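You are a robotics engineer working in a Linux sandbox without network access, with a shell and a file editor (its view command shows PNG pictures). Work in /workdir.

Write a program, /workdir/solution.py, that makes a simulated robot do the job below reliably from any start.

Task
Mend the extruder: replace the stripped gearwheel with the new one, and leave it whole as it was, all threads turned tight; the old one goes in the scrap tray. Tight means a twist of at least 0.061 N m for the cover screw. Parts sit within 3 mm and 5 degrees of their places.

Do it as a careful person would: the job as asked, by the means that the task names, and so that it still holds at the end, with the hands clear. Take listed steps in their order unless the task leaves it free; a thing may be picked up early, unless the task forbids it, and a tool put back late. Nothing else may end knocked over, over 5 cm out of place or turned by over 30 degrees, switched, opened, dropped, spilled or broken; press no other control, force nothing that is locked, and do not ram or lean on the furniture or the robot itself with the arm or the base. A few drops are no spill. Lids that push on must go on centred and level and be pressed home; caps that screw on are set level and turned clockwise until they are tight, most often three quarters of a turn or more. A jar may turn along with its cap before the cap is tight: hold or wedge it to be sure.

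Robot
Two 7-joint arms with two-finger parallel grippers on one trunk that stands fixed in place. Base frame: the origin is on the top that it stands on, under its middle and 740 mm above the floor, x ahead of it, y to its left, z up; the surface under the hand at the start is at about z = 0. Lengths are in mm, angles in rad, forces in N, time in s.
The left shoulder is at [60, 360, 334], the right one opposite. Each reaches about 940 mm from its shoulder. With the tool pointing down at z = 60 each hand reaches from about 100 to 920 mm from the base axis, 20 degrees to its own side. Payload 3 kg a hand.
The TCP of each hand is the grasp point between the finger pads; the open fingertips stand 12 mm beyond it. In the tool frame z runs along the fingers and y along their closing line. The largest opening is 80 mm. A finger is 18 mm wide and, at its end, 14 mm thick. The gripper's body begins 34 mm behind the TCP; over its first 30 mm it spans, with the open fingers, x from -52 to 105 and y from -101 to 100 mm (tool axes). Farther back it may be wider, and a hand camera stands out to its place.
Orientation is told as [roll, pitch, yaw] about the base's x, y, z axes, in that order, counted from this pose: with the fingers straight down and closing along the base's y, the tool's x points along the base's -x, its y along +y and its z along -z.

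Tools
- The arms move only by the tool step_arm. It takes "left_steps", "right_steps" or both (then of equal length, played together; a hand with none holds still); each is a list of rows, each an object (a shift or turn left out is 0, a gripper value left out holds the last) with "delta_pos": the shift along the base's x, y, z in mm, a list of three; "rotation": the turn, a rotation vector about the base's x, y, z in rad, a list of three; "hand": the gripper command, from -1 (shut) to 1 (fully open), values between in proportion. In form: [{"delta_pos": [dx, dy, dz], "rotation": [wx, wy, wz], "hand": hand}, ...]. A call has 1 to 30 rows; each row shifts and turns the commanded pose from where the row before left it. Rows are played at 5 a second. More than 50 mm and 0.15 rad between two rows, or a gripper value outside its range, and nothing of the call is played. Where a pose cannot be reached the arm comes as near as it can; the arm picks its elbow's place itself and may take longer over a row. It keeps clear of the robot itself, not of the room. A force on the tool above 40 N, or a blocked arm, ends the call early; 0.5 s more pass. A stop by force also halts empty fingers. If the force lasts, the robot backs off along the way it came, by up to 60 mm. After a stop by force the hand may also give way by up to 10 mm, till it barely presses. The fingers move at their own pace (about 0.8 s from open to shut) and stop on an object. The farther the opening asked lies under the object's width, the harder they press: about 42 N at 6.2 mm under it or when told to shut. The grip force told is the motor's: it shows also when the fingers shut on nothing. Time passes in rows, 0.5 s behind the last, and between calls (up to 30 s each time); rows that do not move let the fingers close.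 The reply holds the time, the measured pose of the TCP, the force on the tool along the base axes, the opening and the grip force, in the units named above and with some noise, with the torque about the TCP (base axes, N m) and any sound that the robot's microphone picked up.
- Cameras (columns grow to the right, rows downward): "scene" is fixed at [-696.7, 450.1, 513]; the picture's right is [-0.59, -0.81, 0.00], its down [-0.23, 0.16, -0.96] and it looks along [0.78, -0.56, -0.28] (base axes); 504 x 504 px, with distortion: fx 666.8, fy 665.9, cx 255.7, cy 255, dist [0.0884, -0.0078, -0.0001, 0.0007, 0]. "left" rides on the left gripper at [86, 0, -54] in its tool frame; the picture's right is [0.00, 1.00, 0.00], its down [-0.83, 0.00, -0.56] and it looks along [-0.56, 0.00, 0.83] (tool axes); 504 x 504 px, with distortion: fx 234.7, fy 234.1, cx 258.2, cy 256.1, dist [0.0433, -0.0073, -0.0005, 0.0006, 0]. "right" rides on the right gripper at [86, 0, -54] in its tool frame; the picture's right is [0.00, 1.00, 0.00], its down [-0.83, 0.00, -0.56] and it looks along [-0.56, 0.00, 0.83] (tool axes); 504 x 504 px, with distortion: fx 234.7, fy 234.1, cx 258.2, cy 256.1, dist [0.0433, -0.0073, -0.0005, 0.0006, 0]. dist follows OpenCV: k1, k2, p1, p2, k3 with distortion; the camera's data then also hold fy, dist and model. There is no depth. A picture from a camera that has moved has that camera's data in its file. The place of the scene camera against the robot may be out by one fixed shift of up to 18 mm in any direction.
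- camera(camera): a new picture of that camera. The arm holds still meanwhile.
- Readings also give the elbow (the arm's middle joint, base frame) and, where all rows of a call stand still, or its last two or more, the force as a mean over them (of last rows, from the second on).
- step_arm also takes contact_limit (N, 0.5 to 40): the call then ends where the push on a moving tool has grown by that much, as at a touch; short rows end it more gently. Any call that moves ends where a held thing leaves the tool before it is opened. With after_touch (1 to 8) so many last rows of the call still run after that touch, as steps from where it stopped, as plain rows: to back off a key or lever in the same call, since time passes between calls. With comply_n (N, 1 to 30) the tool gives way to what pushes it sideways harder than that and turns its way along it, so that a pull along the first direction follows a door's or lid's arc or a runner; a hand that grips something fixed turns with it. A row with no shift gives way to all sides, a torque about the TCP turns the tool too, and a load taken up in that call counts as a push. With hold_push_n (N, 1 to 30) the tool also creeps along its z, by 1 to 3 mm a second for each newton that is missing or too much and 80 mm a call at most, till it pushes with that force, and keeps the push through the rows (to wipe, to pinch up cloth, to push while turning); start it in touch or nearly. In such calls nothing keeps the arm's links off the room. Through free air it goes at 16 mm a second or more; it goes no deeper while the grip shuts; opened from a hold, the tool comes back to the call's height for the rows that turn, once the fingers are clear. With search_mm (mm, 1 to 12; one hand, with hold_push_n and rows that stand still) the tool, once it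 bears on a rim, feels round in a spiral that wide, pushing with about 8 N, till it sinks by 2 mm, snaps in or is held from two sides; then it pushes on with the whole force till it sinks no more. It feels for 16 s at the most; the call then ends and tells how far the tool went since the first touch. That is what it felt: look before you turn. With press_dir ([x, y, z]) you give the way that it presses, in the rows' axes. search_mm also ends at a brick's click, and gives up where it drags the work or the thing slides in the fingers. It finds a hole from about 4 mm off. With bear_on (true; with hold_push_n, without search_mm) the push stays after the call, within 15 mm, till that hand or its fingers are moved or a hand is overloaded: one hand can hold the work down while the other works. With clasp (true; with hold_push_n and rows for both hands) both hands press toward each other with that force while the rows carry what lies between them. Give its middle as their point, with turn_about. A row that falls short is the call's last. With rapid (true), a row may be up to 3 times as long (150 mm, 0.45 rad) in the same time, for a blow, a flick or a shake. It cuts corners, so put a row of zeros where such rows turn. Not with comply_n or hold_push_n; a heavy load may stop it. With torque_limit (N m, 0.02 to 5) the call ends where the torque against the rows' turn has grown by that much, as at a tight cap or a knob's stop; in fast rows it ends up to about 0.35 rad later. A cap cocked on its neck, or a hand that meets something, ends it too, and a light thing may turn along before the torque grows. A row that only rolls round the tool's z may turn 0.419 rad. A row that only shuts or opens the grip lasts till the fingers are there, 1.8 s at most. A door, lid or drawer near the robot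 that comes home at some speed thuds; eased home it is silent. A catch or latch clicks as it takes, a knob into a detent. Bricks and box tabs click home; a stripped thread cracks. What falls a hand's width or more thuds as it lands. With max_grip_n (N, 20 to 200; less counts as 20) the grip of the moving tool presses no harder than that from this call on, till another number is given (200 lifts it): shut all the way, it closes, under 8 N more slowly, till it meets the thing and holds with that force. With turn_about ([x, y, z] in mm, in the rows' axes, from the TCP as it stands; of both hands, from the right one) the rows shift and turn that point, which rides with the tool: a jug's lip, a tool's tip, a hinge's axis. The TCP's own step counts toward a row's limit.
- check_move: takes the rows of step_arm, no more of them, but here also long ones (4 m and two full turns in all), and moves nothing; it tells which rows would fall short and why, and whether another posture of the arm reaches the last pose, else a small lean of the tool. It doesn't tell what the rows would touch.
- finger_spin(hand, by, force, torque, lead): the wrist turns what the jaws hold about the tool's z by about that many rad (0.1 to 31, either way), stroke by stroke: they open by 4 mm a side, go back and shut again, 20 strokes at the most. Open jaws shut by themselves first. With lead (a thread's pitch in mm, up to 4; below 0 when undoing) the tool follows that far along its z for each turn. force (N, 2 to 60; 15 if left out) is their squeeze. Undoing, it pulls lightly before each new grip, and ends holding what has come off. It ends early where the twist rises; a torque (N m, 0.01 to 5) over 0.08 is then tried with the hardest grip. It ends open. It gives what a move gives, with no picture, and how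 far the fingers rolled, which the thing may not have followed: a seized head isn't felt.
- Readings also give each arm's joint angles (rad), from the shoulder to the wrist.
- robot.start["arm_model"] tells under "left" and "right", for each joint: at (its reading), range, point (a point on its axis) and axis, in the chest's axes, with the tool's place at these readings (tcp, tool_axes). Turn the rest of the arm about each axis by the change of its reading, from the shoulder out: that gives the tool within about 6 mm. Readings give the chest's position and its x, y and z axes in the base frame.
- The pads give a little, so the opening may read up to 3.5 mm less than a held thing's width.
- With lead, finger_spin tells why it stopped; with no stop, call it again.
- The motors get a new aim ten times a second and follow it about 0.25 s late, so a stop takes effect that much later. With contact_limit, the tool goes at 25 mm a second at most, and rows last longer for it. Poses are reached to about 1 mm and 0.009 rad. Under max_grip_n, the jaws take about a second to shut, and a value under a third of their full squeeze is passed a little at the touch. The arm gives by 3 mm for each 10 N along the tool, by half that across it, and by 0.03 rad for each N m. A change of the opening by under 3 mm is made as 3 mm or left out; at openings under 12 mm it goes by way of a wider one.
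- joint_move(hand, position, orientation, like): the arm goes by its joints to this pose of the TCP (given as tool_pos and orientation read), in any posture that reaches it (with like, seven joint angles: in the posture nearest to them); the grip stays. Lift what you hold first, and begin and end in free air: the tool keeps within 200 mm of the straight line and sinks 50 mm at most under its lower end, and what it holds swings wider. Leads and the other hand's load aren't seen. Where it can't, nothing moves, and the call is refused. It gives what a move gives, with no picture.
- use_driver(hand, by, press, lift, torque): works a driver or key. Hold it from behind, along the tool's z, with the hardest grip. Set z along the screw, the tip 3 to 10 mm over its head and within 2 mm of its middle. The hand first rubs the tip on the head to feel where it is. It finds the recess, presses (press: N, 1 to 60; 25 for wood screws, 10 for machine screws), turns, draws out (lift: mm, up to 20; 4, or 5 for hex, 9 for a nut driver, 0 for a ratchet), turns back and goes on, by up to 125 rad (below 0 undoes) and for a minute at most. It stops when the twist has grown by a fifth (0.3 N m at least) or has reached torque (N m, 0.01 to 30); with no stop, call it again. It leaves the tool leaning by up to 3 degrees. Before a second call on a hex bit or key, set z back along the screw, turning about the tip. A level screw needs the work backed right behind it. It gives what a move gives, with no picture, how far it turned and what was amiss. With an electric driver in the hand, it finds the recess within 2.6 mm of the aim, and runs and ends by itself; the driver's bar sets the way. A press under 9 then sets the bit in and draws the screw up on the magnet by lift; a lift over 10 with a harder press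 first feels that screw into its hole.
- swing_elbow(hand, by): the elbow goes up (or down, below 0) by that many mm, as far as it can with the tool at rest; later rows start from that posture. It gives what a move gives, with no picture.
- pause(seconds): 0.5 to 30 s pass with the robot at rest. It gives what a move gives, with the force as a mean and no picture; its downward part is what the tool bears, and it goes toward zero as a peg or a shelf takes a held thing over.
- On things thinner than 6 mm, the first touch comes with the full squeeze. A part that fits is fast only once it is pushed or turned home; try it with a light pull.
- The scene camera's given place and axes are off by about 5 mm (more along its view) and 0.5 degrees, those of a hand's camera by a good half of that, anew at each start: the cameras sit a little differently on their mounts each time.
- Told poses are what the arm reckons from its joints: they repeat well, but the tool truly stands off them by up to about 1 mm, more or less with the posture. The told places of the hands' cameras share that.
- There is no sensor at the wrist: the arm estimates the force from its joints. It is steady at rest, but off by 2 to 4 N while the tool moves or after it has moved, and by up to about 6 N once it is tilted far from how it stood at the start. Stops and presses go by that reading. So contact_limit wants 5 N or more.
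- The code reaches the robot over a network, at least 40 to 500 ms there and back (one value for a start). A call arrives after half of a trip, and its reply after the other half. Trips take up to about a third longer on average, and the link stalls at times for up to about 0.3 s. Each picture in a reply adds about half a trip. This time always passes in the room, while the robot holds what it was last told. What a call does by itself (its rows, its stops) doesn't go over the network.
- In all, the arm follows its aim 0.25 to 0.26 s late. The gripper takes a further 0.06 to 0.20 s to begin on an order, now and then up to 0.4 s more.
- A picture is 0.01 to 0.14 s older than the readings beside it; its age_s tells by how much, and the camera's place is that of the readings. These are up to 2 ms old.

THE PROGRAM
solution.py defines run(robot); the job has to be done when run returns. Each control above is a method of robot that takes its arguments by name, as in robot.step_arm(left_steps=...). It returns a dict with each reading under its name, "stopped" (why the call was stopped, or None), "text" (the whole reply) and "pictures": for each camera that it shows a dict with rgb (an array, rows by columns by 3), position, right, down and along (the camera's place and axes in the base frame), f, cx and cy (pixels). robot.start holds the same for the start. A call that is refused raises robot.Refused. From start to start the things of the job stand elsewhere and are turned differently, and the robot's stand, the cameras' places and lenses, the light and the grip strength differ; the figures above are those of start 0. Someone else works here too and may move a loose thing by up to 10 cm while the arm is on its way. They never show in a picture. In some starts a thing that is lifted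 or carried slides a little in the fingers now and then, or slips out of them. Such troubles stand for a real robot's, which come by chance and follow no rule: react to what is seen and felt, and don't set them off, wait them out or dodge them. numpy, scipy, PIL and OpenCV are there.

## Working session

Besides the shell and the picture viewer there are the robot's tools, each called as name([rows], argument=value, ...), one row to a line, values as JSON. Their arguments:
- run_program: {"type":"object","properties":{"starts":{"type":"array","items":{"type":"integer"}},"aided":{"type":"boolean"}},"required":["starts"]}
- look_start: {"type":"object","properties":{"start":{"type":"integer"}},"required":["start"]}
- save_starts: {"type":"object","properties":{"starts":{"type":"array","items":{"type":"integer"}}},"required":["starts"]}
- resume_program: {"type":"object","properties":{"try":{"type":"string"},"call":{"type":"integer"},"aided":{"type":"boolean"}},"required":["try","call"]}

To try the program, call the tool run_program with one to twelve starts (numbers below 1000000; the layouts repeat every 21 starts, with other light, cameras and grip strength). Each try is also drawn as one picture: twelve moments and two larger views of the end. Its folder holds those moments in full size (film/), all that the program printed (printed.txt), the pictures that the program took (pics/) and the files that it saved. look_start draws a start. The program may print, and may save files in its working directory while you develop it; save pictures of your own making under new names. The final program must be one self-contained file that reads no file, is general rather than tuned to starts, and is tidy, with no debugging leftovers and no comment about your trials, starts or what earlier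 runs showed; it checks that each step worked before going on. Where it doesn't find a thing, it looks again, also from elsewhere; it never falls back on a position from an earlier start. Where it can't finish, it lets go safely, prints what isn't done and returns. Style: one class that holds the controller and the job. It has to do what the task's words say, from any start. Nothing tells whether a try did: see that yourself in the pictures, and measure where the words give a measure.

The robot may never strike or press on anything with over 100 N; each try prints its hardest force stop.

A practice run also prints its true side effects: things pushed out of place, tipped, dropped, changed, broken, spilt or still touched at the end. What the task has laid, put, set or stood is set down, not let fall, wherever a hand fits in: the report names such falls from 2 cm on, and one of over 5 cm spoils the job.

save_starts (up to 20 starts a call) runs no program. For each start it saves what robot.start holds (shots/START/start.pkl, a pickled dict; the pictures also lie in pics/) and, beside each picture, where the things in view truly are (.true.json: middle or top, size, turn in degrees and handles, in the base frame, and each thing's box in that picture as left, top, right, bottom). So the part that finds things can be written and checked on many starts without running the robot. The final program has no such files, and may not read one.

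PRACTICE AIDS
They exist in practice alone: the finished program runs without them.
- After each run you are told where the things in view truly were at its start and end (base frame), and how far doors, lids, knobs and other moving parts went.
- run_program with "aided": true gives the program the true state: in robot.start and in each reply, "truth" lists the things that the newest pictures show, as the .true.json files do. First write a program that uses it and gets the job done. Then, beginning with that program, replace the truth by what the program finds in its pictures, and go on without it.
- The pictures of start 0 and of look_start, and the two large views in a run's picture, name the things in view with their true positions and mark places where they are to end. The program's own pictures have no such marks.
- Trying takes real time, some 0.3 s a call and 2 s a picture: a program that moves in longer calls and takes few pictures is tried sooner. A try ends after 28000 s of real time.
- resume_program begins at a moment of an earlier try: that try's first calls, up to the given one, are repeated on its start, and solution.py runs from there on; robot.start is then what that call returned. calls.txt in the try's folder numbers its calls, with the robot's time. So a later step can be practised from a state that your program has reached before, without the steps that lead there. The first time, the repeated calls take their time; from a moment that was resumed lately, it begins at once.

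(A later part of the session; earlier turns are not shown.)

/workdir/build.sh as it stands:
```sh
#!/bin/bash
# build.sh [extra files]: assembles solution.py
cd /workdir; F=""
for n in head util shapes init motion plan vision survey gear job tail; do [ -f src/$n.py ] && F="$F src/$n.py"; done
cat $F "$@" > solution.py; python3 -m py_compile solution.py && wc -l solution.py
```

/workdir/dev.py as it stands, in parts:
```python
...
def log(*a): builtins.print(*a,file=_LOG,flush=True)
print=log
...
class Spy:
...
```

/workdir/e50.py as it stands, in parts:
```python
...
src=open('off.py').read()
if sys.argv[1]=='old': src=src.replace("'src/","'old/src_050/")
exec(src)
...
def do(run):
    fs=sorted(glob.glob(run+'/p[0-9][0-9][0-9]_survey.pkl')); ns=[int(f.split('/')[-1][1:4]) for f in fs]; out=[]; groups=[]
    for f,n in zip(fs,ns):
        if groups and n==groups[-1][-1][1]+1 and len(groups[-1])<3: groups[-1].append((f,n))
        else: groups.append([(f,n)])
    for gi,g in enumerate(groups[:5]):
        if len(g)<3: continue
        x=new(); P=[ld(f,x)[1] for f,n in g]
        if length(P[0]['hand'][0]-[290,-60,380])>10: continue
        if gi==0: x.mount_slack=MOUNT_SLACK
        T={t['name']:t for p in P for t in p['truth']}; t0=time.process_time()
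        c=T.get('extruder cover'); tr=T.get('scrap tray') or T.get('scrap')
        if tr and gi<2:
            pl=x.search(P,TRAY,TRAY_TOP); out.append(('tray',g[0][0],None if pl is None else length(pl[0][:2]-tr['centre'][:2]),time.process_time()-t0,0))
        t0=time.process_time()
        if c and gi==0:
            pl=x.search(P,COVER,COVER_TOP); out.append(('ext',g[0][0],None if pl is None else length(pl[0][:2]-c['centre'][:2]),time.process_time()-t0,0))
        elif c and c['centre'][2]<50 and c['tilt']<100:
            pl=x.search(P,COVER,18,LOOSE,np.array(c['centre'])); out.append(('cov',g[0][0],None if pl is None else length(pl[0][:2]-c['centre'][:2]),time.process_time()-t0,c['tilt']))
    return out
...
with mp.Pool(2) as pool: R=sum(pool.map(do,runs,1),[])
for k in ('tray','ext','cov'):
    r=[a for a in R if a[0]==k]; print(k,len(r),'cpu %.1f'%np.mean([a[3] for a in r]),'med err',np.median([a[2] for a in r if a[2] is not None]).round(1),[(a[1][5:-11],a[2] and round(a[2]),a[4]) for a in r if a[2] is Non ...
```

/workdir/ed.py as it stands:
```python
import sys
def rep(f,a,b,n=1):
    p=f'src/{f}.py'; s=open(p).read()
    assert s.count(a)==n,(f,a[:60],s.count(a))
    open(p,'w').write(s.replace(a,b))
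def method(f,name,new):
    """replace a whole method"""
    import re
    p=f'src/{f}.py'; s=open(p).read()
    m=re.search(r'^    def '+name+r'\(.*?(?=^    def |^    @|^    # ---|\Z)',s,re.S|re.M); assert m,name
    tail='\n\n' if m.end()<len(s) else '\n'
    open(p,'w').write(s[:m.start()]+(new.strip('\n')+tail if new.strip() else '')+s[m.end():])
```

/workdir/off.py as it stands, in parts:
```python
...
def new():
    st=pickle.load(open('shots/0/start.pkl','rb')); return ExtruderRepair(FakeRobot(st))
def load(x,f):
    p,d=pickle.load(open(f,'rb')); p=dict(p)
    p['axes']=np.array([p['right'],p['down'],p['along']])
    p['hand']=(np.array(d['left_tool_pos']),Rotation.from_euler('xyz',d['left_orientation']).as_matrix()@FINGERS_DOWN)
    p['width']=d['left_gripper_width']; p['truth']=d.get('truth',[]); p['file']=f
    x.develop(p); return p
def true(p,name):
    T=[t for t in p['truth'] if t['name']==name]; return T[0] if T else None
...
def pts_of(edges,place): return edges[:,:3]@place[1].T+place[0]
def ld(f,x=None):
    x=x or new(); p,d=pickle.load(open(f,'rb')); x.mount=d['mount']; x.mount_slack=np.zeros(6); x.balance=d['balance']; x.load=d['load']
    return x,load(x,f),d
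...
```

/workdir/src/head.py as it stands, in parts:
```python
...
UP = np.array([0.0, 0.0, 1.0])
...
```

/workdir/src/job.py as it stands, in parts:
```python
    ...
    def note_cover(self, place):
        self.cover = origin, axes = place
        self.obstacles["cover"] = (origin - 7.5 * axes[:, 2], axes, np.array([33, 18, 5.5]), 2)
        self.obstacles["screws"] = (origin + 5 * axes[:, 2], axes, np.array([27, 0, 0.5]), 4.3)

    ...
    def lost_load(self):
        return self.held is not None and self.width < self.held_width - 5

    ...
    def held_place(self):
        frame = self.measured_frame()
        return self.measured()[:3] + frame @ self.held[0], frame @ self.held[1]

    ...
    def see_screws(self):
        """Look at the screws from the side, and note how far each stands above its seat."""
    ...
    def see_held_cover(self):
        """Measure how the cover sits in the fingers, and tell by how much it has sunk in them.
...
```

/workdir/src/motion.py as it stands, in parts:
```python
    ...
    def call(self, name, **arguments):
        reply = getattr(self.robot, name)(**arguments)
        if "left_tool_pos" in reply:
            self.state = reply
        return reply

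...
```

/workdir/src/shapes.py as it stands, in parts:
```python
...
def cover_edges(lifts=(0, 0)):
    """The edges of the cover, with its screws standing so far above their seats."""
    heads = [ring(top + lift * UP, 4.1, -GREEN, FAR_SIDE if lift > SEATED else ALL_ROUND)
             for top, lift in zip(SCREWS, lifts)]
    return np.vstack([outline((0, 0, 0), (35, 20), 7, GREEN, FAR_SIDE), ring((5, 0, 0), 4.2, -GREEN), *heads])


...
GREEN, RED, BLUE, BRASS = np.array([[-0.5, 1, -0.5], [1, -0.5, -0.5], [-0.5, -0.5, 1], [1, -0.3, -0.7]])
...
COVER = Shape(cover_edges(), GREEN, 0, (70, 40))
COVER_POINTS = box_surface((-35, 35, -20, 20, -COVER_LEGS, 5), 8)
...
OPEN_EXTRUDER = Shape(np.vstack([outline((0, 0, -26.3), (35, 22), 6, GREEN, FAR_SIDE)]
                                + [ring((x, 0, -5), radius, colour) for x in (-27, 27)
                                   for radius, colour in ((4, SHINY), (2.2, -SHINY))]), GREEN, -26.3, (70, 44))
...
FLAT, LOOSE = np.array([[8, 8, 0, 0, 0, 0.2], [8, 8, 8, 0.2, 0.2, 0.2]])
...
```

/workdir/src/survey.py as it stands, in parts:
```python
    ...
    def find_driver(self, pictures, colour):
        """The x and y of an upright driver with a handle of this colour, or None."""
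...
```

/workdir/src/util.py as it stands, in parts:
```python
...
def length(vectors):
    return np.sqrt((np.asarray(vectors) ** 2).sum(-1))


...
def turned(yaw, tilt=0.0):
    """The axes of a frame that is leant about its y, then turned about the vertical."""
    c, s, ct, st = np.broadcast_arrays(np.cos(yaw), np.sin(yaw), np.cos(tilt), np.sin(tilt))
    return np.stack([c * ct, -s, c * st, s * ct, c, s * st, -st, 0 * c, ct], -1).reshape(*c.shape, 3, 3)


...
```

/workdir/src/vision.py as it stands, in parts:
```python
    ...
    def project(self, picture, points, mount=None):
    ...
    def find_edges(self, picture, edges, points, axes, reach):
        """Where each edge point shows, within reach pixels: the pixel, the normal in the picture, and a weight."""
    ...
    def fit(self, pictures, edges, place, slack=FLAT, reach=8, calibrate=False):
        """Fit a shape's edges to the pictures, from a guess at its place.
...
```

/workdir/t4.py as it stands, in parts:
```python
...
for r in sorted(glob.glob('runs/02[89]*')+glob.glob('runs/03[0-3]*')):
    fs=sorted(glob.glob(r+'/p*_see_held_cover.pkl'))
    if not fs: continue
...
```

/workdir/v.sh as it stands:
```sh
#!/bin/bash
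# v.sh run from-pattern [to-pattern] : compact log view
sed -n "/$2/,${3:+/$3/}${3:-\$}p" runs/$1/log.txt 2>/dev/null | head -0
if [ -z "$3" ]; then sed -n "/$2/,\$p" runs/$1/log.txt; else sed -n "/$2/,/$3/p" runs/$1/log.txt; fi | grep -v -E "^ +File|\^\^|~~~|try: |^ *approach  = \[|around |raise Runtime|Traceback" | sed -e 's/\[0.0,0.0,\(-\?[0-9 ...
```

View /workdir/tmp/m.png

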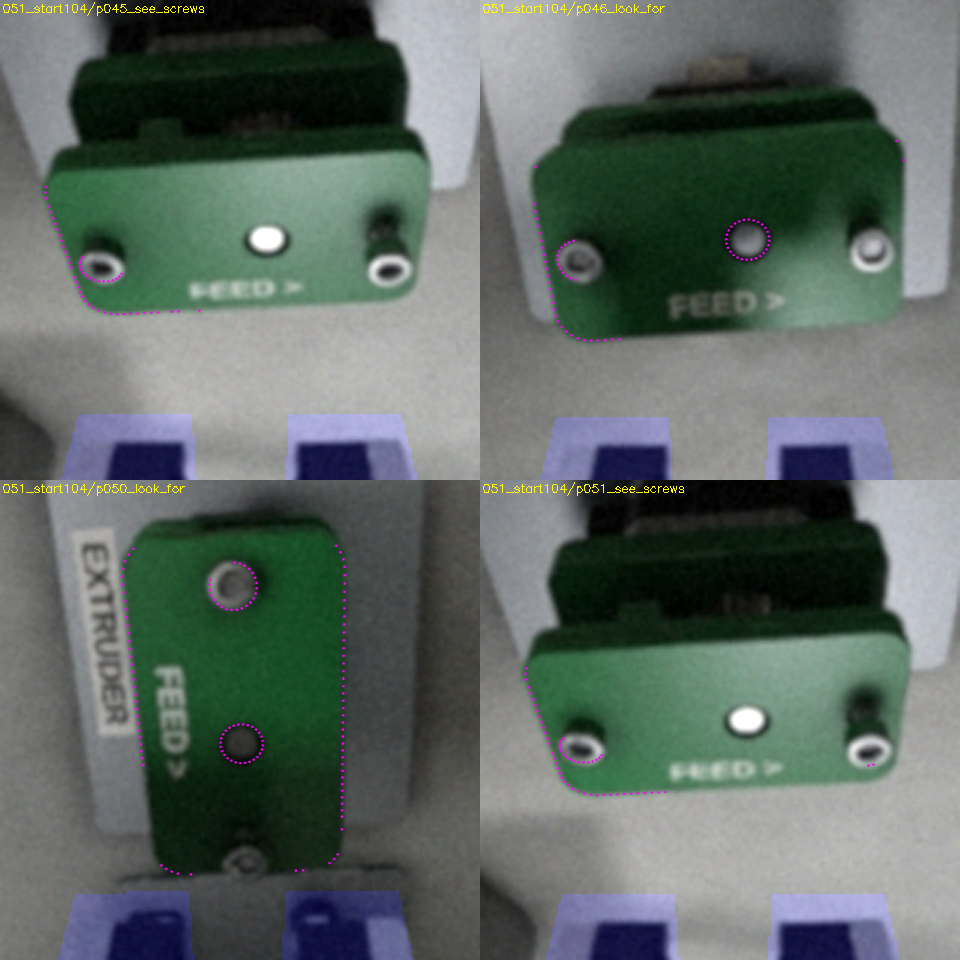

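```bash
cd /workdir && python3 - <<'EOF'
import glob,re,numpy as np
R=[]
for f in sorted(glob.glob('runs/0[345]*/log.txt')):
    L=open(f).read().split('\n')
    cal=[l for l in L if l.strip().startswith('fit ') and len(re.findall(r'[\d.]+',l[l.rfind('['):]))>=8]
    if not cal: continue
    v=np.array(re.findall(r'[\d.]+',cal[0][cal[0].rfind('['):])[:8],float)
    sc=[float(re.findall(r'[\d.]+',L[i-1][L[i-1].rfind('['):])[0]) for i,l in enumerate(L) if 'screw_lifts' in l and 'fit' in L[i-1]]
    R.append((np.median(v[:5]),f[5:-8],v[:5].min(),min(sc) if sc else np.nan))
R.sort()
for r in R[:16]+R[-3:]: print(r[1],r[0],r[2],r[3])
print(len(R),np.percentile([r[0] for r in R],[10,25,50,75]))
EOF
grep -n "seen" src/*.py | grep -E "[<>] *\(?0?\.|max\(" | cut -c1-170
```

```text
039_start65 0.58 0.48 0.74
041_start79 0.62 0.51 0.68
030_start2 0.64 0.57 0.65
044_start93 0.64 0.31 nan
042_start107 0.66 0.58 0.79
043_start93 0.66 0.32 0.66
050_start109 0.66 0.29 nan
043_start128 0.67 0.61 0.79
045_start93 0.68 0.3 nan
041_start107 0.69 0.58 0.74
051_start85 0.69 0.33 0.63
036_start60 0.7 0.31 0.71
041_start85 0.7 0.32 0.86
042_start85 0.7 0.34 0.59
046_start149 0.7 0.61 0.73
046_start93 0.7 0.33 0.73
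049_start119 0.89 0.48 nan
037_start51 0.9 0.49 0.83
031_start8 0.91 0.44 nan
86 [0.685 0.73  0.78  0.81 ]
src/job.py:36:            if seen[0] > 0.6:
src/job.py:98:                if np.median(seen) > 0.55:
src/job.py:248:            if seen[0] > 0.55:
src/job.py:401:                for drop in ((0, 6, 12) if near_seen[0] < 0.55 else (0,))]
src/job.py:402:        slid, slid_seen = max(fits, key=lambda fit: fit[1][0])
src/job.py:403:        if slid_seen[0] > max(near_seen[0] + 0.12, 0.35):
src/job.py:405:        elif near_seen[0] > 0.15:
src/job.py:486:        if seen.mean() > 0.6:
src/job.py:488:        return seen.mean() > 0.6
src/survey.py:19:            if best_seen > 0.75:
src/survey.py:34:            if np.sort(seen)[-2:].mean() > 0.5:
src/vision.py:113:        seen = [((np.abs(miss) < 0.9) * weight).sum() / max(shown.sum(), 40)
src/vision.py:126:        return found if seen[0] > (0.25 if length(found[0] - place[0]) < 1.5 else 0.45) else None
```

```bash
cd /workdir && export OMP_NUM_THREADS=1 OPENBLAS_NUM_THREADS=1 && cat > e52.py <<'EOF'
exec(open('off.py').read())
import multiprocessing as mp
def measures(x,p,E,place):
    pts=pts_of(E,place); f,ac,w,sh=x.find_edges(p,E,pts,place[1],2); miss=np.abs(((x.project(p,pts)-f)*ac).sum(1)); n=max(sh.sum(),40)
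    return [((miss<0.9)*np.minimum(1,k*w)).sum()/n for k in (1,1.5,2,3)]+[((miss<0.7)*np.minimum(1,k*w)).sum()/n for k in (2,3)]
def do(run):
    x=new(); out=[]; rs=np.random.default_rng(0)
    fs=[f for f in sorted(glob.glob(run+'/p[0-9][0-9][0-9]_*.pkl')) if f.split('/')[-1][5:-4] in('see_screws','look_for','see_cover','find_extruder')]
    for f in [fs[i] for i in rs.permutation(len(fs))[:9]]:
        x,p,d=ld(f,x); tag=f.split('/')[-1][5:-4]
        if tag=='find_extruder': x.mount=ld(fs[-1])[0].mount
        c,b=true(p,'extruder cover'),true(p,'extruder body')
        if d['held'] is not None: continue
        aim=p['position']+135*p['axes'][2]; T=[]
        if c and c['tilt']<3 and length(aim-c['centre'])<90:
            place=(np.array(c['centre'])+[0,0,8],turned(np.radians(c['yaw'])))
            lifts=[0,0]
            for t in p['truth']:
                if t['name']=='cover screw': lifts[int((np.array(t['centre'])-place[0])@place[1][:,0]>0)]=4.4*(t['centre'][2]-c['centre'][2]>7)
            T.append(('cover',cover_edges(lifts),place,LOOSE if tag=='see_cover' else FLAT))
        elif b and length(aim-b['centre'])<90:
            place=(np.r_[b['centre'][:2],78.3],turned(np.radians(b['yaw']))); T.append(('open',OPEN_EXTRUDER.edges,place,FLAT))
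            pl,_=x.fit([p],COVER.edges,(place[0]-20*UP,place[1]),LOOSE,12); out.append(('F body',f,*measures(x,p,COVER.edges,pl)))
            pl,_=x.fit([p],COVER.edges,place,FLAT,10); out.append(('F body top',f,*measures(x,p,COVER.edges,pl)))
        for k,E,place,slack in T:
            tr,_=x.fit([p],E,place,slack,6); out.append((k,f,*measures(x,p,E,tr)))
            for _ in range(2):
                a=rs.uniform(0,6.3); pl,_=x.fit([p],E,(place[0]+rs.uniform(8,20)*np.array([np.cos(a),np.sin(a),0]),place[1]@turned(rs.normal(0,0.25))),slack,10)
                if length(pts_of(E,pl)-pts_of(E,tr)).max()>3: out.append(('F '+k+(' loose' if slack is LOOSE else ''),f,*measures(x,p,E,pl)))
    return out
runs=[r for r in sorted(glob.glob('runs/*')) if r>='runs/033' and not 'runs/049'<r<'runs/051' and glob.glob(r+'/p001_*.pkl')]
with mp.Pool(2) as pool: R=sum(pool.map(do,runs,1),[])
pickle.dump(R,open('tmp/seen.pkl','wb'))
for k in sorted({r[0] for r in R}):
    A=np.array([r[2:] for r in R if r[0]==k]); print(k,len(A)); print(np.percentile(A,[100,99,95,50] if k[0]=='F' else [0,1,5,50],axis=0))
EOF
time python3 e52.py
```

```text
F body 116
[[0.59 0.68 0.7  0.71 0.63 0.63]
 [0.58 0.6  0.6  0.61 0.57 0.57]
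 [0.56 0.57 0.58 0.59 0.55 0.55]
 [0.45 0.48 0.49 0.5  0.46 0.46]]
F body top 116
[[0.31 0.37 0.38 0.39 0.34 0.34]
 [0.3  0.3  0.3  0.31 0.28 0.28]
 [0.27 0.28 0.29 0.29 0.27 0.27]
 [0.21 0.22 0.22 0.23 0.2  0.21]]
F cover 674
[[0.43 0.49 0.49 0.5  0.47 0.48]
 [0.36 0.38 0.38 0.39 0.37 0.37]
 [0.31 0.35 0.35 0.35 0.34 0.34]
 [0.18 0.21 0.21 0.22 0.19 0.19]]
F cover loose 97
[[0.58 0.63 0.67 0.7  0.66 0.68]
 [0.55 0.58 0.59 0.6  0.55 0.57]
 [0.51 0.53 0.54 0.54 0.5  0.5 ]
 [0.28 0.31 0.32 0.32 0.3  0.31]]
F open 215
[[0.42 0.42 0.43 0.44 0.41 0.42]
 [0.38 0.39 0.4  0.4  0.38 0.39]
 [0.34 0.35 0.36 0.36 0.33 0.33]
 [0.13 0.14 0.15 0.15 0.12 0.13]]
cover 444
[[0.24 0.34 0.42 0.52 0.39 0.42]
 [0.37 0.48 0.54 0.59 0.45 0.48]
 [0.6  0.69 0.74 0.79 0.67 0.69]
 [0.85 0.9  0.91 0.92 0.88 0.88]]
open 116
[[0.09 0.1  0.11 0.11 0.08 0.09]
 [0.17 0.17 0.18 0.18 0.15 0.15]
 [0.5  0.57 0.62 0.65 0.52 0.55]
 [0.82 0.86 0.87 0.88 0.82 0.82]]
real	0m24.373s
user	0m45.814s
sys	0m1.273s
```

```bash
cd /workdir && export OMP_NUM_THREADS=1 OPENBLAS_NUM_THREADS=1 && python3 - <<'EOF'
from ed import *
rep('vision','seen = [((np.abs(miss) < 0.9) * weight).sum()','seen = [((np.abs(miss) < 0.9) * np.minimum(2 * weight, 1)).sum()')
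EOF
cat > e53.py <<'EOF'
import sys
src=open('off.py').read()
if sys.argv[1]=='old': src=src.replace("'src/","'old/src_050/")
exec(src)
import multiprocessing as mp
def do(run):
    x=new(); out=[]
    for f in sorted(glob.glob(run+'/p[0-9][0-9][0-9]_see_held_cover.pkl')):
        x,p,d=ld(f,x); c=true(p,'extruder cover')
        if d['held'] is None or not c or d['left_gripper_width']<30: continue
        x.state=d; x.aim=np.r_[d['left_tool_pos'],d['yaw'],d['left_orientation'][1]]; x.held=d['held']; x.held_points=COVER_POINTS; x.picture=lambda:p
        S=[]; fit=type(x).fit
        def spy(*a,**k):
            r=fit(x,*a,**k); S.append(r[1][0]); return r
        x.fit=spy; o0=x.held_place(); x.see_held_cover(); o,a=x.held_place(); del x.fit
        e=o-8.2*a[:,2]-c['centre']; e0=o0[0]-8.2*o0[1][:,2]-c['centre']
        out.append((f,length(e),length(e0),S[0],max(S[1:]),c['tilt']))
    return out
runs=[r for r in sorted(glob.glob('runs/*')) if r>='runs/033' and glob.glob(r+'/p*_see_held_cover.pkl')]
with mp.Pool(2) as pool: R=sum(pool.map(do,runs,1),[])
A=np.array([r[1:] for r in R]); print(len(A),'err',np.percentile(A[:,0],[50,90,95]),'near',np.percentile(A[A[:,1]<2.2,2],[0,5,50]),'slid-near when not slid',np.percentile((A[:,3]-A[:,2])[A[:,1]<2.2],[50,95,100]))
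for r in R:
    if r[1]>2.2 or r[2]>2.6: print(r[0][5:-19],np.array(r[1:]))
EOF
python3 e53.py old; python3 e53.py new
```

```text
235 err [0.78 1.56 1.92] near [0.15 0.21 0.51] slid-near when not slid [0.   0.02 0.05]
033_start56/p017 [ 1.18 10.47  0.09  0.66  0.  ]
036_start60/p018 [ 0.89 11.89  0.01  0.54  1.  ]
038_start63/p047 [0.43 9.53 0.16 0.56 1.  ]
039_start67/p044 [  8.25   8.09   0.22   0.32 165.  ]
039_start67/p045 [  7.78   7.75   0.28   0.32 166.  ]
039_start70/p028 [  9.46   7.51   0.28   0.47 173.  ]
039_start70/p029 [  6.83   6.79   0.33   0.41 179.  ]
039_start70/p034 [  7.5    7.72   0.49   0.48 180.  ]
039_start70/p035 [  6.44   3.84   0.46   0.6  180.  ]
039_start70/p039 [  7.98   8.37   0.49   0.51 180.  ]
039_start70/p040 [  7.56   7.83   0.49   0.49 177.  ]
039_start70/p044 [  7.05   6.39   0.48   0.49 179.  ]
039_start70/p045 [  6.48   6.55   0.51   0.51 177.  ]
041_start82/p048 [2.58 1.84 0.24 0.24 1.  ]
042_start108/p018 [1.37 3.52 0.25 0.41 0.  ]
235 err [0.78 1.56 1.92] near [0.21 0.27 0.64] slid-near when not slid [0.   0.02 0.07]
033_start56/p017 [ 1.18 10.47  0.1   0.73  0.  ]
036_start60/p018 [ 0.89 11.89  0.01  0.65  1.  ]
038_start63/p047 [0.43 9.53 0.23 0.62 1.  ]
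039_start67/p044 [  8.25   8.09   0.27   0.39 165.  ]
039_start67/p045 [  7.78   7.75   0.33   0.38 166.  ]
039_start70/p028 [  9.46   7.51   0.33   0.5  173.  ]
039_start70/p029 [  6.83   6.79   0.39   0.48 179.  ]
039_start70/p034 [  7.5    7.72   0.57   0.55 180.  ]
039_start70/p035 [  6.44   3.84   0.47   0.62 180.  ]
039_start70/p039 [  7.98   8.37   0.54   0.56 180.  ]
039_start70/p040 [  7.56   7.83   0.54   0.54 177.  ]
039_start70/p044 [  7.05   6.39   0.51   0.53 179.  ]
039_start70/p045 [  6.48   6.55   0.57   0.56 177.  ]
041_start82/p048 [2.58 1.84 0.32 0.32 1.  ]
042_start108/p018 [1.37 3.52 0.34 0.54 0.  ]
```

```bash
cd /workdir && export OMP_NUM_THREADS=1 OPENBLAS_NUM_THREADS=1 && python3 - <<'EOF'
from ed import *
rep('job','''        if seen.mean() > 0.6:
            self.note_cover(place)
        return seen.mean() > 0.6''','''        if there := seen.mean() > 0.63:
            self.note_cover(place)
        return there''')
s=open('e50.py').read()
s=s.replace("        t0=time.process_time()\n        if c and gi==0:","""        for nm,col in (('red hex driver',RED),('blue hex driver',BLUE)):
            t0=time.process_time(); sp=x.find_driver(P,col); t=T.get(nm)
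            if t or sp is not None: out.append((nm[:3],g[0][0],None if sp is None else length(sp-t['centre'][:2]) if t else 999,time.process_time()-t0,0))
        t0=time.process_time()
        if c and gi==0:""").replace("('tray','ext','cov')","('tray','ext','cov','red','blu')")
open('e50.py','w').write(s)
EOF
python3 e50.py old | tail -2 | cut -c1-900;  python3 e50.py new | cut -c1-900
```

```text
red 182 cpu 0.4 med err 1.5 [('037_start44/p001', None, 0), ('037_start44/p020', None, 0), ('037_start44/p027', None, 0), ('038_start44/p001', None, 0), ('038_start44/p020', None, 0), ('039_start65/p001', None, 0), ('039_start65/p016', None, 0), ('039_start65/p021', None, 0), ('040_start86/p001', None, 0), ('040_start86/p020', None, 0), ('040_start86/p028', None, 0), ('041_start107/p001', None, 0), ('041_start107/p016', None, 0), ('041_start107/p024', None, 0), ('042_start107/p001', None, 0), ('042_start107/p016', None, 0), ('042_start107/p024', None, 0), ('043_start128/p001', None, 0), ('043_start128/p016', None, 0), ('043_start128/p024', None, 0), ('046_start149/p001', None, 0), ('046_start149/p016', None, 0), ('046_start149/p024', None, 0)]
blu 182 cpu 0.4 med err 1.6 [('033_start49/p001', 8, 0), ('039_start64/p001', 10, 0), ('044_start108/p001', 8, 0)]
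tray 122 cpu 0.4 med err 0.8 []
ext 68 cpu 0.7 med err 0.7 []
cov 22 cpu 0.3 med err 0.9 []
red 182 cpu 0.4 med err 1.5 [('037_start44/p001', None, 0), ('037_start44/p020', None, 0), ('037_start44/p027', None, 0), ('038_start44/p001', None, 0), ('038_start44/p020', None, 0), ('039_start65/p001', None, 0), ('039_start65/p016', None, 0), ('039_start65/p021', None, 0), ('040_start86/p001', None, 0), ('040_start86/p020', None, 0), ('040_start86/p028', None, 0), ('041_start107/p001', None, 0), ('041_start107/p016', None, 0), ('041_start107/p024', None, 0), ('042_start107/p001', None, 0), ('042_start107/p016', None, 0), ('042_start107/p024', None, 0), ('043_start128/p001', None, 0), ('043_start128/p016', None, 0), ('043_start128/p024', None, 0), ('046_start149/p001', None, 0), ('046_start149/p016', None, 0), ('046_start149/p024', None, 0)]
blu 182 cpu 0.4 med err 1.6 [('033_start49/p001', 8, 0), ('039_start64/p001', 10, 0), ('044_start108/p001', 8, 0)]
```

```bash
cd /workdir && grep -l "held thing left" runs/*/log.txt runs/*/calls.txt 2>/dev/null | tr '\n' ' '; cat x1.py
```

```text
runs/013_start27/log.txt runs/014_start6/log.txt runs/027_start1/log.txt runs/033_start56/log.txt runs/037_start61/log.txt runs/037_start63/log.txt runs/048_start209/log.txt runs/051_start209/log.txt class Drop(Dev):
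    frac=None
    def play(self,poses,**o):
        if self.frac is not None and self.held is not None and inspect.stack()[1].function=='travel':
            k=max(1,int(self.frac*len(poses))); self.frac=None
            super().play(poses[:k])
            self.call('step_arm',left_steps=[{'hand':(self.width+8)/40-1},{},{}]); self.call('step_arm',left_steps=[{'hand':-1}])
            log('DROP from',self.aim,self.width); self.picture()
            return 'slipped'
        return super().play(poses,**o)
def run(robot):
    x=Drop(Spy(robot)); rs=np.random.default_rng(int(abs(robot.start['left_tool_pos'][1])*10+robot.start['left_gripper_width']*10))
    try:
        x.prepare(); x.undo_screws(); x.survey(); x.first_overviews=x.overviews
        x.note_gear(NEW,(np.r_[x.gear_spots(None)[0][:2],0],np.eye(3))); x.lift_off_cover()
        for n in range(6):
            x.frac=rs.uniform(0.05,0.9); log('DROP planned',x.frac)
            x.lay_cover_aside()
            x.see_open_extruder(OPEN_EXTRUDER)
            for _ in range(3):
                if x.pick_up_cover(x.extruder) and x.approach(x.poses_to_set(x.extruder[0],heading(x.extruder[1])),0,28,ON_COVER) is not None: break
                x.lay_cover_aside()
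    except Exception: log(traceback.format_exc())
    log('END',x.robot.n,x.robot.t)
```

```bash
cd /workdir && cat > x6.py <<'EOF'
# harness: the real job, with each load dropped once on its way; no tightening
class Drop(Dev):
    todo={}
    def play(self,poses,**o):
        fs=[f.function for f in inspect.stack()[1:14]]
        key=next((k for k in self.todo if k in fs),None)
        if key and self.held is not None and not self.lost_load() and fs[0]=='travel' and 'approach' in fs and len(poses)>3:
            k=max(1,int(self.todo.pop(key)*len(poses)))
            if super().play(poses[:k]): return 'stopped'
            self.call('step_arm',left_steps=[{'hand':(self.width+7)/40-1},{},{}]); self.call('step_arm',left_steps=[{'hand':-1}])
            log('DROP',key,'from',self.aim,self.width)
            return 'slipped'
        return super().play(poses,**o)
    def tighten_screws(self): self.see_screws()
    def put_back_extruder(self): pass
def run(robot):
    x=Drop(Spy(robot)); rs=np.random.default_rng(int(abs(robot.start['left_tool_pos'][1])*10+robot.start['left_gripper_width']*10))
    x.todo={k:rs.uniform(0.15,0.95) for k in ('take_off_cover','put_in_tray','insert_gear','put_on_cover')}; log('DROPS',x.todo)
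    try: x.run()
    except Exception: log(traceback.format_exc())
    log('END',x.robot.n,x.robot.t)
EOF
./build.sh dev.py x6.py
```

```text
1818 solution.py
```

run_program(starts=[130,134,137,141], aided=true)

```text
start 130: the program ran to its end; ended at 620 s after 319 calls; force stops 0; side effects: ex gear old was dropped, not set down; picture: runs/052_start130/film.png
truly, at the start (base frame, mm): gearwheel middle [314.0, -334.0, 16.0], turned 3.0 degrees; extruder cover middle [253.0, -205.0, 70.0], turned -90.0 degrees; cover screw middle [253.0, -178.0, 75.0], turned -90.0 degrees; cover screw middle [253.0, -232.0, 75.0], turned -90.0 degrees; stripped gearwheel middle [253.0, -210.0, 62.0], turned -90.0 degrees; scrap top [248.0, -55.0, 4.0], turned -90.0 degrees; blue hex driver middle [363.0, 90.0, 83.0], turned -90.0 degrees; red hex driver middle [256.0, -420.0, 78.0], turned -90.0 degrees; extruder leaflet middle [499.0, -224.0, 133.0], turned -76.0 degrees; brown mailer left lid wing middle [276.0, -652.0, 2.0], turned to 0.0 degrees (shut 90.0, open 0.0); mailer leaflet middle [554.0, -760.0, 133.0], turned -90.0 degrees; brown mailer tuck flap middle [360.0, -760.0, 2.0], turned to -0.0 degrees (shut 90.0, open 0.0); tool stand middle [223.0, -374.0, 23.0], turned -90.0 degrees; scrap tray middle [248.0, -55.0, 13.0], turned -90.0 degrees; brown mailer lid middle [275.0, -760.0, 2.0], turned to -0.0 degrees (shut 90.0, open 0.0); fan grille middle [258.0, 105.0, 16.0], turned -90.0 degrees
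truly, at the end (base frame, mm): gearwheel middle [314.0, -334.0, 16.0], turned 3.0 degrees; extruder cover middle [142.0, -163.0, 8.0], turned 1.0 degrees; cover screw middle [115.0, -163.0, 13.0], turned -151.0 degrees; cover screw middle [169.0, -162.0, 13.0], turned 63.0 degrees; stripped gearwheel middle [250.0, -115.0, 12.0], turned -175.0 degrees; scrap top [248.0, -50.0, 4.0], turned -90.0 degrees; blue hex driver middle [363.0, 90.0, 83.0], turned -90.0 degrees; scrap tray middle [248.0, -50.0, 13.0], turned -90.0 degrees; extruder body middle [254.0, -204.0, 37.0], turned -90.0 degrees; fan grille middle [258.0, 105.0, 16.0], turned -90.0 degrees; extruder leaflet middle [499.0, -224.0, 133.0], turned -76.0 degrees; red hex driver middle [256.0, -420.0, 78.0], turned -90.0 degrees; tool stand middle [223.0, -374.0, 23.0], turned -90.0 degrees
truly, parts that move: brown mailer left lid wing turns from 90 (shut) to 0 (open) degrees: 0 at the start, 0 to 0 on the way, 0 at the end; brown mailer tuck flap turns from 90 (shut) to 0 (open) degrees: -0 at the start, -0 to -0 on the way, -0 at the end; brown mailer lid turns from 90 (shut) to 0 (open) degrees: -0 at the start, -0 to -0 on the way, -0 at the end; brown mailer left inner wall turns from 90 (shut) to 0 (open) degrees: 0 at the start, 0 to 0 on the way, 0 at the end; brown mailer left wall top turns from 90 (shut) to 0 (open) degrees: 0 at the start, 0 to 0 on the way, 0 at the end; brown mailer left back ear turns from 90 (shut) to 0 (open) degrees: 0 at the start, 0 to 0 on the way, 0 at the end

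start 134: the program ran to its end; ended at 1269 s after 831 calls; force stops 0; side effects: ex gear old was dropped, not set down; picture: runs/052_start134/film.png
truly, at the start (base frame, mm): gearwheel middle [319.0, -366.0, 16.0], turned -69.0 degrees; extruder cover middle [253.0, -205.0, 70.0], turned -90.0 degrees; cover screw middle [253.0, -178.0, 75.0], turned -90.0 degrees; cover screw middle [253.0, -232.0, 75.0], turned -90.0 degrees; stripped gearwheel middle [253.0, -210.0, 62.0], turned -90.0 degrees; scrap top [248.0, -55.0, 4.0], turned -90.0 degrees; extruder leaflet middle [471.0, -216.0, 133.0], turned -89.0 degrees; red hex driver middle [247.0, -417.0, 78.0], turned -77.0 degrees; blue hex driver middle [363.0, 90.0, 83.0], turned -90.0 degrees; purple knob middle [225.0, -551.0, 10.0], turned -75.0 degrees; tool stand middle [204.0, -380.0, 23.0], turned -77.0 degrees; brown mailer left lid wing middle [276.0, -652.0, 2.0], turned to 0.0 degrees (shut 90.0, open 0.0); mailer leaflet middle [554.0, -760.0, 133.0], turned -90.0 degrees; extruder body middle [253.0, -205.0, 37.0], turned -90.0 degrees; scrap tray middle [248.0, -55.0, 13.0], turned -90.0 degrees; brown mailer tuck flap middle [360.0, -760.0, 2.0], turned to -0.0 degrees (shut 90.0, open 0.0)
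truly, at the end (base frame, mm): gearwheel middle [103.0, -119.0, 14.0], turned -7.0 degrees; extruder cover middle [141.0, -161.0, 8.0], turned -1.0 degrees; cover screw middle [168.0, -161.0, 13.0], turned -166.0 degrees; stripped gearwheel middle [249.0, -70.0, 20.0], turned 133.0 degrees; scrap top [248.0, -55.0, 4.0], turned -90.0 degrees; scrap tray middle [248.0, -55.0, 13.0], turned -90.0 degrees; extruder body middle [252.0, -202.0, 37.0], turned -90.0 degrees; fan grille middle [258.0, 105.0, 16.0], turned -90.0 degrees; extruder leaflet middle [471.0, -216.0, 133.0], turned -89.0 degrees; brown mailer right inner wall middle [95.0, -952.0, 2.0], turned to 0.0 degrees (shut 90.0, open 0.0); brown mailer right wall top middle [95.0, -920.0, 2.0], turned to 0.0 degrees (shut 90.0, open 0.0); front cowl middle [345.0, 205.0, 15.0], turned -90.0 degrees; brown mailer right outer wall middle [95.0, -887.0, 2.0], turned to 0.0 degrees (shut 90.0, open 0.0); brown mailer right front ear middle [6.0, -882.0, 2.0], turned to -0.0 degrees (shut 90.0, open 0.0); blue pulley middle [225.0, -968.0, 10.0], turned -90.0 degrees; brown mailer right back ear middle [185.0, -882.0, 2.0], turned to 0.0 degrees (shut 90.0, open 0.0)
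truly, parts that move: brown mailer left lid wing turns from 90 (shut) to 0 (open) degrees: 0 at the start, 0 to 0 on the way, 0 at the end; brown mailer tuck flap turns from 90 (shut) to 0 (open) degrees: -0 at the start, -0 to -0 on the way, -0 at the end; brown mailer left inner wall turns from 90 (shut) to 0 (open) degrees: 0 at the start, 0 to 0 on the way, 0 at the end; brown mailer left wall top turns from 90 (shut) to 0 (open) degrees: 0 at the start, 0 to 0 on the way, 0 at the end; brown mailer lid turns from 90 (shut) to 0 (open) degrees: -0 at the start, -0 to -0 on the way, -0 at the end; brown mailer back wall turns from 90 (shut) to 0 (open) degrees: -0 at the start, -0 to -0 on the way, -0 at the end; brown mailer left outer wall turns from 90 (shut) to 0 (open) degrees: 0 at the start, 0 to 0 on the way, 0 at the end; brown mailer left back ear turns from 90 (shut) to 0 (open) degrees: 0 at the start, 0 to 0 on the way, 0 at the end

start 137: the program ran to its end; ended at 1052 s after 615 calls; force stops 0; side effects: none; picture: runs/052_start137/film.png
truly, at the start (base frame, mm): gearwheel middle [279.0, -309.0, 16.0], turned 27.0 degrees; extruder cover middle [253.0, -205.0, 70.0], turned -90.0 degrees; cover screw middle [253.0, -178.0, 75.0], turned -90.0 degrees; cover screw middle [253.0, -232.0, 75.0], turned -90.0 degrees; stripped gearwheel middle [253.0, -210.0, 62.0], turned -90.0 degrees; scrap top [248.0, -55.0, 4.0], turned -90.0 degrees; extruder leaflet middle [475.0, -199.0, 133.0], turned -96.0 degrees; red hex driver middle [237.0, -438.0, 78.0], turned -87.0 degrees; blue hex driver middle [363.0, 90.0, 83.0], turned -90.0 degrees; mailer leaflet middle [554.0, -760.0, 133.0], turned -90.0 degrees; purple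 knob middle [225.0, -551.0, 10.0], turned -75.0 degrees; brown mailer left lid wing middle [276.0, -652.0, 2.0], turned to 0.0 degrees (shut 90.0, open 0.0); tool stand middle [201.0, -394.0, 23.0], turned -87.0 degrees; scrap tray middle [248.0, -55.0, 13.0], turned -90.0 degrees; extruder body middle [253.0, -205.0, 37.0], turned -90.0 degrees; light switch rocker middle [734.0, -750.0, 453.0], turned to 7.0 degrees (shut -7.0, open 7.0)
truly, at the end (base frame, mm): gearwheel middle [11.0, -57.0, 14.0], turned -125.0 degrees; extruder cover middle [127.0, -163.0, 8.0], turned -135.0 degrees; cover screw middle [145.0, -144.0, 13.0], turned 69.0 degrees; cover screw middle [108.0, -182.0, 13.0], turned 0.0 degrees; stripped gearwheel middle [244.0, -39.0, 17.0], turned 20.0 degrees; scrap top [249.0, -50.0, 4.0], turned -89.0 degrees; blue hex driver middle [363.0, 90.0, 83.0], turned -90.0 degrees; scrap tray middle [249.0, -50.0, 13.0], turned -89.0 degrees; extruder body middle [253.0, -204.0, 37.0], turned -90.0 degrees; fan grille middle [258.0, 105.0, 16.0], turned -90.0 degrees; extruder leaflet middle [475.0, -199.0, 133.0], turned -96.0 degrees; brown mailer right inner wall middle [95.0, -952.0, 2.0], turned to 0.0 degrees (shut 90.0, open 0.0); brown mailer right wall top middle [95.0, -920.0, 2.0], turned to 0.0 degrees (shut 90.0, open 0.0); brown mailer right outer wall middle [95.0, -887.0, 2.0], turned to 0.0 degrees (shut 90.0, open 0.0); brown mailer right front ear middle [6.0, -882.0, 2.0], turned to -0.0 degrees (shut 90.0, open 0.0); blue pulley middle [225.0, -968.0, 10.0], turned -90.0 degrees
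truly, parts that move: brown mailer left lid wing turns from 90 (shut) to 0 (open) degrees: 0 at the start, 0 to 0 on the way, 0 at the end; light switch rocker turns from -7 (shut) to 7 (open) degrees: 7 at the start, 7 to 7 on the way, 7 at the end; brown mailer left inner wall turns from 90 (shut) to 0 (open) degrees: 0 at the start, 0 to 0 on the way, 0 at the end; brown mailer left wall top turns from 90 (shut) to 0 (open) degrees: 0 at the start, 0 to 0 on the way, 0 at the end; brown mailer left back ear turns from 90 (shut) to 0 (open) degrees: 0 at the start, 0 to 0 on the way, 0 at the end; brown mailer lid turns from 90 (shut) to 0 (open) degrees: -0 at the start, -0 to -0 on the way, -0 at the end; brown mailer right front ear turns from 90 (shut) to 0 (open) degrees: -0 at the start, -0 to -0 on the way, -0 at the end; brown mailer front wall turns from 90 (shut) to 0 (open) degrees: 0 at the start, 0 to 0 on the way, 0 at the end

start 141: the program ran to its end; ended at 355 s after 215 calls; force stops 0; side effects: none; picture: runs/052_start141/film.png
truly, at the start (base frame, mm): gearwheel middle [223.0, -365.0, 20.0], turned -156.0 degrees; extruder cover middle [253.0, -205.0, 70.0], turned -90.0 degrees; cover screw middle [253.0, -178.0, 75.0], turned -90.0 degrees; cover screw middle [253.0, -232.0, 75.0], turned -90.0 degrees; stripped gearwheel middle [253.0, -210.0, 62.0], turned -90.0 degrees; scrap top [248.0, -55.0, 4.0], turned -90.0 degrees; red hex driver middle [268.0, -420.0, 78.0], turned -80.0 degrees; extruder leaflet middle [502.0, -215.0, 133.0], turned -91.0 degrees; tool stand middle [226.0, -381.0, 23.0], turned -80.0 degrees; purple knob middle [225.0, -551.0, 10.0], turned -75.0 degrees; extruder body middle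 [253.0, -205.0, 37.0], turned -90.0 degrees; blue hex driver middle [363.0, 90.0, 83.0], turned -90.0 degrees; brown mailer left lid wing middle [276.0, -652.0, 2.0], turned to 0.0 degrees (shut 90.0, open 0.0); brown mailer left back ear middle [184.0, -638.0, 2.0], turned to 0.0 degrees (shut 90.0, open 0.0); brown mailer left inner wall middle [95.0, -568.0, 2.0], turned to 0.0 degrees (shut 90.0, open 0.0); mailer leaflet middle [554.0, -760.0, 133.0], turned -90.0 degrees
truly, at the end (base frame, mm): gearwheel middle [223.0, -365.0, 20.0], turned -156.0 degrees; extruder cover middle [173.0, -235.0, 8.0], turned 90.0 degrees; cover screw middle [257.0, -265.0, 11.0], turned -46.0 degrees; cover screw middle [173.0, -208.0, 13.0], turned -39.0 degrees; stripped gearwheel middle [253.0, -210.0, 62.0], turned -90.0 degrees; extruder body middle [253.0, -205.0, 37.0], turned -90.0 degrees; tool stand middle [226.0, -381.0, 23.0], turned -80.0 degrees
truly, parts that move: brown mailer left lid wing turns from 90 (shut) to 0 (open) degrees: 0 at the start, 0 to 0 on the way, 0 at the end; brown mailer left back ear turns from 90 (shut) to 0 (open) degrees: 0 at the start, 0 to 0 on the way, 0 at the end; brown mailer left inner wall turns from 90 (shut) to 0 (open) degrees: 0 at the start, 0 to 0 on the way, 0 at the end; brown mailer left wall top turns from 90 (shut) to 0 (open) degrees: 0 at the start, 0 to 0 on the way, 0 at the end
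```

```bash
cd /workdir; for s in 141 130; do echo == $s; W=150 ./v.sh 052_start$s 'DROP ' | grep -v -E "^fit = |^fit_gear|check_move|brownness" | head -75; done
```

```text
== 141
DROP take_off_cover from [ 145.68 -163.51 111.85 -0.05 0. ] 0
approach = None 
> pick_up_cover t=278.3 
> find_cover t=278.3 
> see_cover t=278.3 
pic18 t=279.9 [167.7,-164.4,70.5,0,0.2] w=56.4 cov[173,-235,8]y90t0 scr[257,-265,11]y-46t78 scr[173,-208,13]y-39t0
pic19 t=283.7 [145.2,-174.6,74.6,-1.6,0] w=56.4
see_cover = False 
> survey t=283.7 
pic20 t=287.6 [290.3,-59.6,380.1,0,0.45] w=56.4
pic21 t=290.1 [299.8,-299.9,345.1,0,0.35] w=56.4
pic22 t=296.1 [260.0,-179.5,379.7,-3.1,0.35] w=56.4
search = <[172.4,-234.8,15.3] [-1.5,-0.4,89.8]> 
> see_cover t=296.1 
pic23 t=302.1 [166.0,-214.0,70.4,-4.4,0.2] w=56.4
pic24 t=306.8 [173.5,-234.9,73.8,-2.8,-0.2] w=56.4
see_cover = True 
> grip_cover t=306.8 
approach = None 
approach = None 
grip_cover = False 
> find_cover t=309.2 
> see_cover t=309.2 
pic25 t=310.6 [174.1,-233.5,75.0,-2.8,-0.2] w=80.0
pic26 t=318.0 [193.5,-239.4,71.5,-0.2,0.2] w=80.0
see_cover = True 
> grip_cover t=318.0 
approach = None 
approach = None 
grip_cover = False 
> find_cover t=320.7 
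> see_cover t=320.7 
pic27 t=322.0 [193.6,-239.0,70.1,-0.2,0.2] w=80.0
pic28 t=327.1 [174.6,-225.9,101.7,-1.8,0] w=80.0
see_cover = True 
> grip_cover t=327.1 
approach = None 
approach = None 
grip_cover = False 
> find_cover t=329.8 
> see_cover t=329.8 
pic29 t=331.2 [174.7,-225.9,101.8,-1.8,0] w=80.0
pic30 t=334.4 [180.8,-233.7,102.7,-3.0,0] w=80.0
see_cover = True 
> grip_cover t=334.4 
approach = None 
approach = None 
grip_cover = False 
> find_cover t=336.9 
> see_cover t=336.9 
pic31 t=338.5 [173.6,-235.3,75.0,-3.0,-0.2] w=80.0
pic32 t=342.1 [173.4,-226.2,102.2,-1.59,0] w=80.0
see_cover = True 
> grip_cover t=342.1 
approach = None 
approach = None 
grip_cover = False 
> find_cover t=345.0 
> see_cover t=345.0 
pic33 t=346.4 [172.3,-226.4,102.2,-1.59,0] w=80.0
pic34 t=349.9 [174.3,-233.9,75.4,-3.0,-0.2] w=80.0
see_cover = True 
> grip_cover t=349.9 
approach = None 
approach = None 
grip_cover = False 
Stopped, as the cover could not be picked up. Not done: taking off the cover, scrapping the stripped gearwheel, fitting the new gearwheel, putting on 
> withdraw t=352.4 
END 215 355.0
== 130
DROP take_off_cover from [ 154.81 -166.71 111.76 -0.17 0. ] 0
approach = None 
> pick_up_cover t=272.4 
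> find_cover t=272.4 
> see_cover t=272.4 
pic18 t=273.9 [176.1,-171.4,71.4,-0.19,0.2] w=56.2 cov[154,-167,8]y-8t0 scr[128,-163,13]y-160t0 scr[181,-171,13]y55t0
pic19 t=277.8 [152.8,-176.9,74.2,-1.8,0] w=56.2
see_cover = True 
> grip_cover t=277.8 
pic20 t=283.2 [154.0,-166.7,41.5,-0.15,0] w=56.2
lower ([154.32,-167.06,13.46,-0.15,0]) = -0.46 
hold = True 
grip_cover = True 
pic21 t=289.1 [154.3,-167.1,41.5,-0.15,0] w=39.4 cov[154,-167,36]y-8t0 scr[127,-163,41]y-160t0 scr[180,-171,41]y54t0
see_held_cover () = -0.18 
pick_up_cover = True 
> set_aside t=289.1 
pic22 t=292.1 [142.4,-162.2,37.1,0,0.01] w=39.4 cov[142,-162,32]y0t1 scr[115,-162,37]y-152t1 scr[169,-162,37]y63t1
see_held_cover () = -0.09 
! t=297.4 step_arm {'stopped': "stopped in row 16 (left hand): touch"} [142.5, -162.5, 13.2] [1.5, 1.7, -1.2]
lower ([142.42,-162.19,13.09,0.01,0] 8 12) = 0.11 
set_aside = <[142.3,-162.5,16.1] [-0.2,-0.2,0.4]> 
> scrap_old_gear t=300.0 
pic23 t=303.3 [279.5,-222.9,101.1,-0.59,0.4] w=56.4 cov[142,-163,8]y1t0 scr[115,-163,13]y-151t0 scr[169,-162,13]y63t0
> find_gear t=303.3 (stripped gearwheel)
pic24 t=305.2 [287.7,-232.8,99.4,-0.6,0.6] w=56.4
pic25 t=307.8 [252.5,-209.0,116.8,-0.6,-0.2] w=56.4
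> grip_gear t=307.8 
pic26 t=317.1 [254.3,-209.8,94.4,-1.6,0] w=37.4
lower ([253.99,-209.99,66.5,-1.6,0]) = -0.70 
hold = True 
pic27 t=322.3 [253.7,-210.2,65.9,-1.6,0] w=24.3
sight_held_gear = [0.05,8.56,0.01] 
grip_gear = True cpu 7
> put_in_tray t=326.2 
DROP put_in_tray from [ 252.03 -156.78 104.47 -2.53 -0. ] 0
approach = None 
> find_gear t=334.4 (stripped gearwheel)
> survey t=334.4 
pic28 t=339.2 [289.8,-59.6,379.6,0,0.45] w=37.0 old[250,-115,12]y-175t98 tra[248,-50,13]y-90t0
pic29 t=342.0 [299.7,-300.5,345.1,0,0.35] w=37.0
pic30 t=348.0 [260.2,-180.0,379.5,-3.09,0.35] w=37.0
gear_spots = ([314.0,-334.0,11.0] [252.0,-122.0,11.0] [224.0,-110.0,11.0] [280.0,-110.0,11.0] [246.0,16.0,11.0] [260.0,-246.0,11.0] [188.0,-164.0,11.0
pic31 t=354.2 [288.5,-314.2,60.4,-3.79,0.4] w=37.0
pic32 t=356.7 [309.2,-324.6,69.2,-4.19,0] w=37.0
pic33 t=362.4 [212.3,-112.1,53.0,-3.39,0.6] w=37.0
pic34 t=365.2 [241.3,-119.4,69.3,-3.39,0] w=37.0
> grip_gear t=365.2 
pic35 t=377.2 [249.3,-111.0,48.9,-1.56,0.1] w=43.0
grip_gear = False 
> find_gear t=377.2 (stripped gearwheel)
pic36 t=380.9 [247.9,-152.1,89.0,-1.59,0.6] w=43.0
pic37 t=383.5 [249.3,-120.6,70.4,-1.59,0] w=43.0
pic38 t=396.3 [208.8,-100.3,54.6,-3.39,0.6] w=43.0
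pic39 t=399.3 [250.5,-111.4,71.5,-3.39,-0.2] w=43.0
> grip_gear t=399.3 
pic40 t=417.4 [250.3,-111.4,48.5,-1.57,0.1] w=43.0
grip_gear = False 
> find_gear t=417.4 (stripped gearwheel)
pic41 t=420.7 [248.2,-152.3,89.1,-1.59,0.6] w=43.0
pic42 t=423.2 [249.5,-121.2,71.4,-1.6,0] w=43.0
pic43 t=435.3 [209.4,-99.6,54.7,-3.39,0.6] w=43.0
pic44 t=438.1 [250.5,-111.3,71.9,-3.4,-0.2] w=43.0
> survey t=438.1 
pic45 t=460.6 [290.1,-59.6,380.3,0,0.45] w=43.0
pic46 t=463.2 [300.0,-300.3,344.6,0.01,0.35] w=43.0
pic47 t=469.2 [259.9,-180.2,380.0,-3.09,0.35] w=43.0
gear_spots = ([244.0,-124.0,11.0] [264.0,-108.0,11.0] [314.0,-334.0,11.0] [232.0,-104.0,11.0] [252.0,16.0,11.0] [230.0,12.0,11.0] [284.0,14.0,11.0]) 
pic48 t=475.9 [204.4,-113.5,53.0,-3.39,0.6] w=43.0
pic49 t=478.6 [234.6,-119.5,69.9,-3.59,0] w=43.0
> grip_gear t=478.6 
pic50 t=488.8 [249.3,-111.5,48.5,-1.55,0.1] w=43.0
grip_gear = False 
> find_gear t=488.8 (stripped gearwheel)
pic51 t=492.5 [248.7,-150.9,88.7,-1.59,0.6] w=43.0
```

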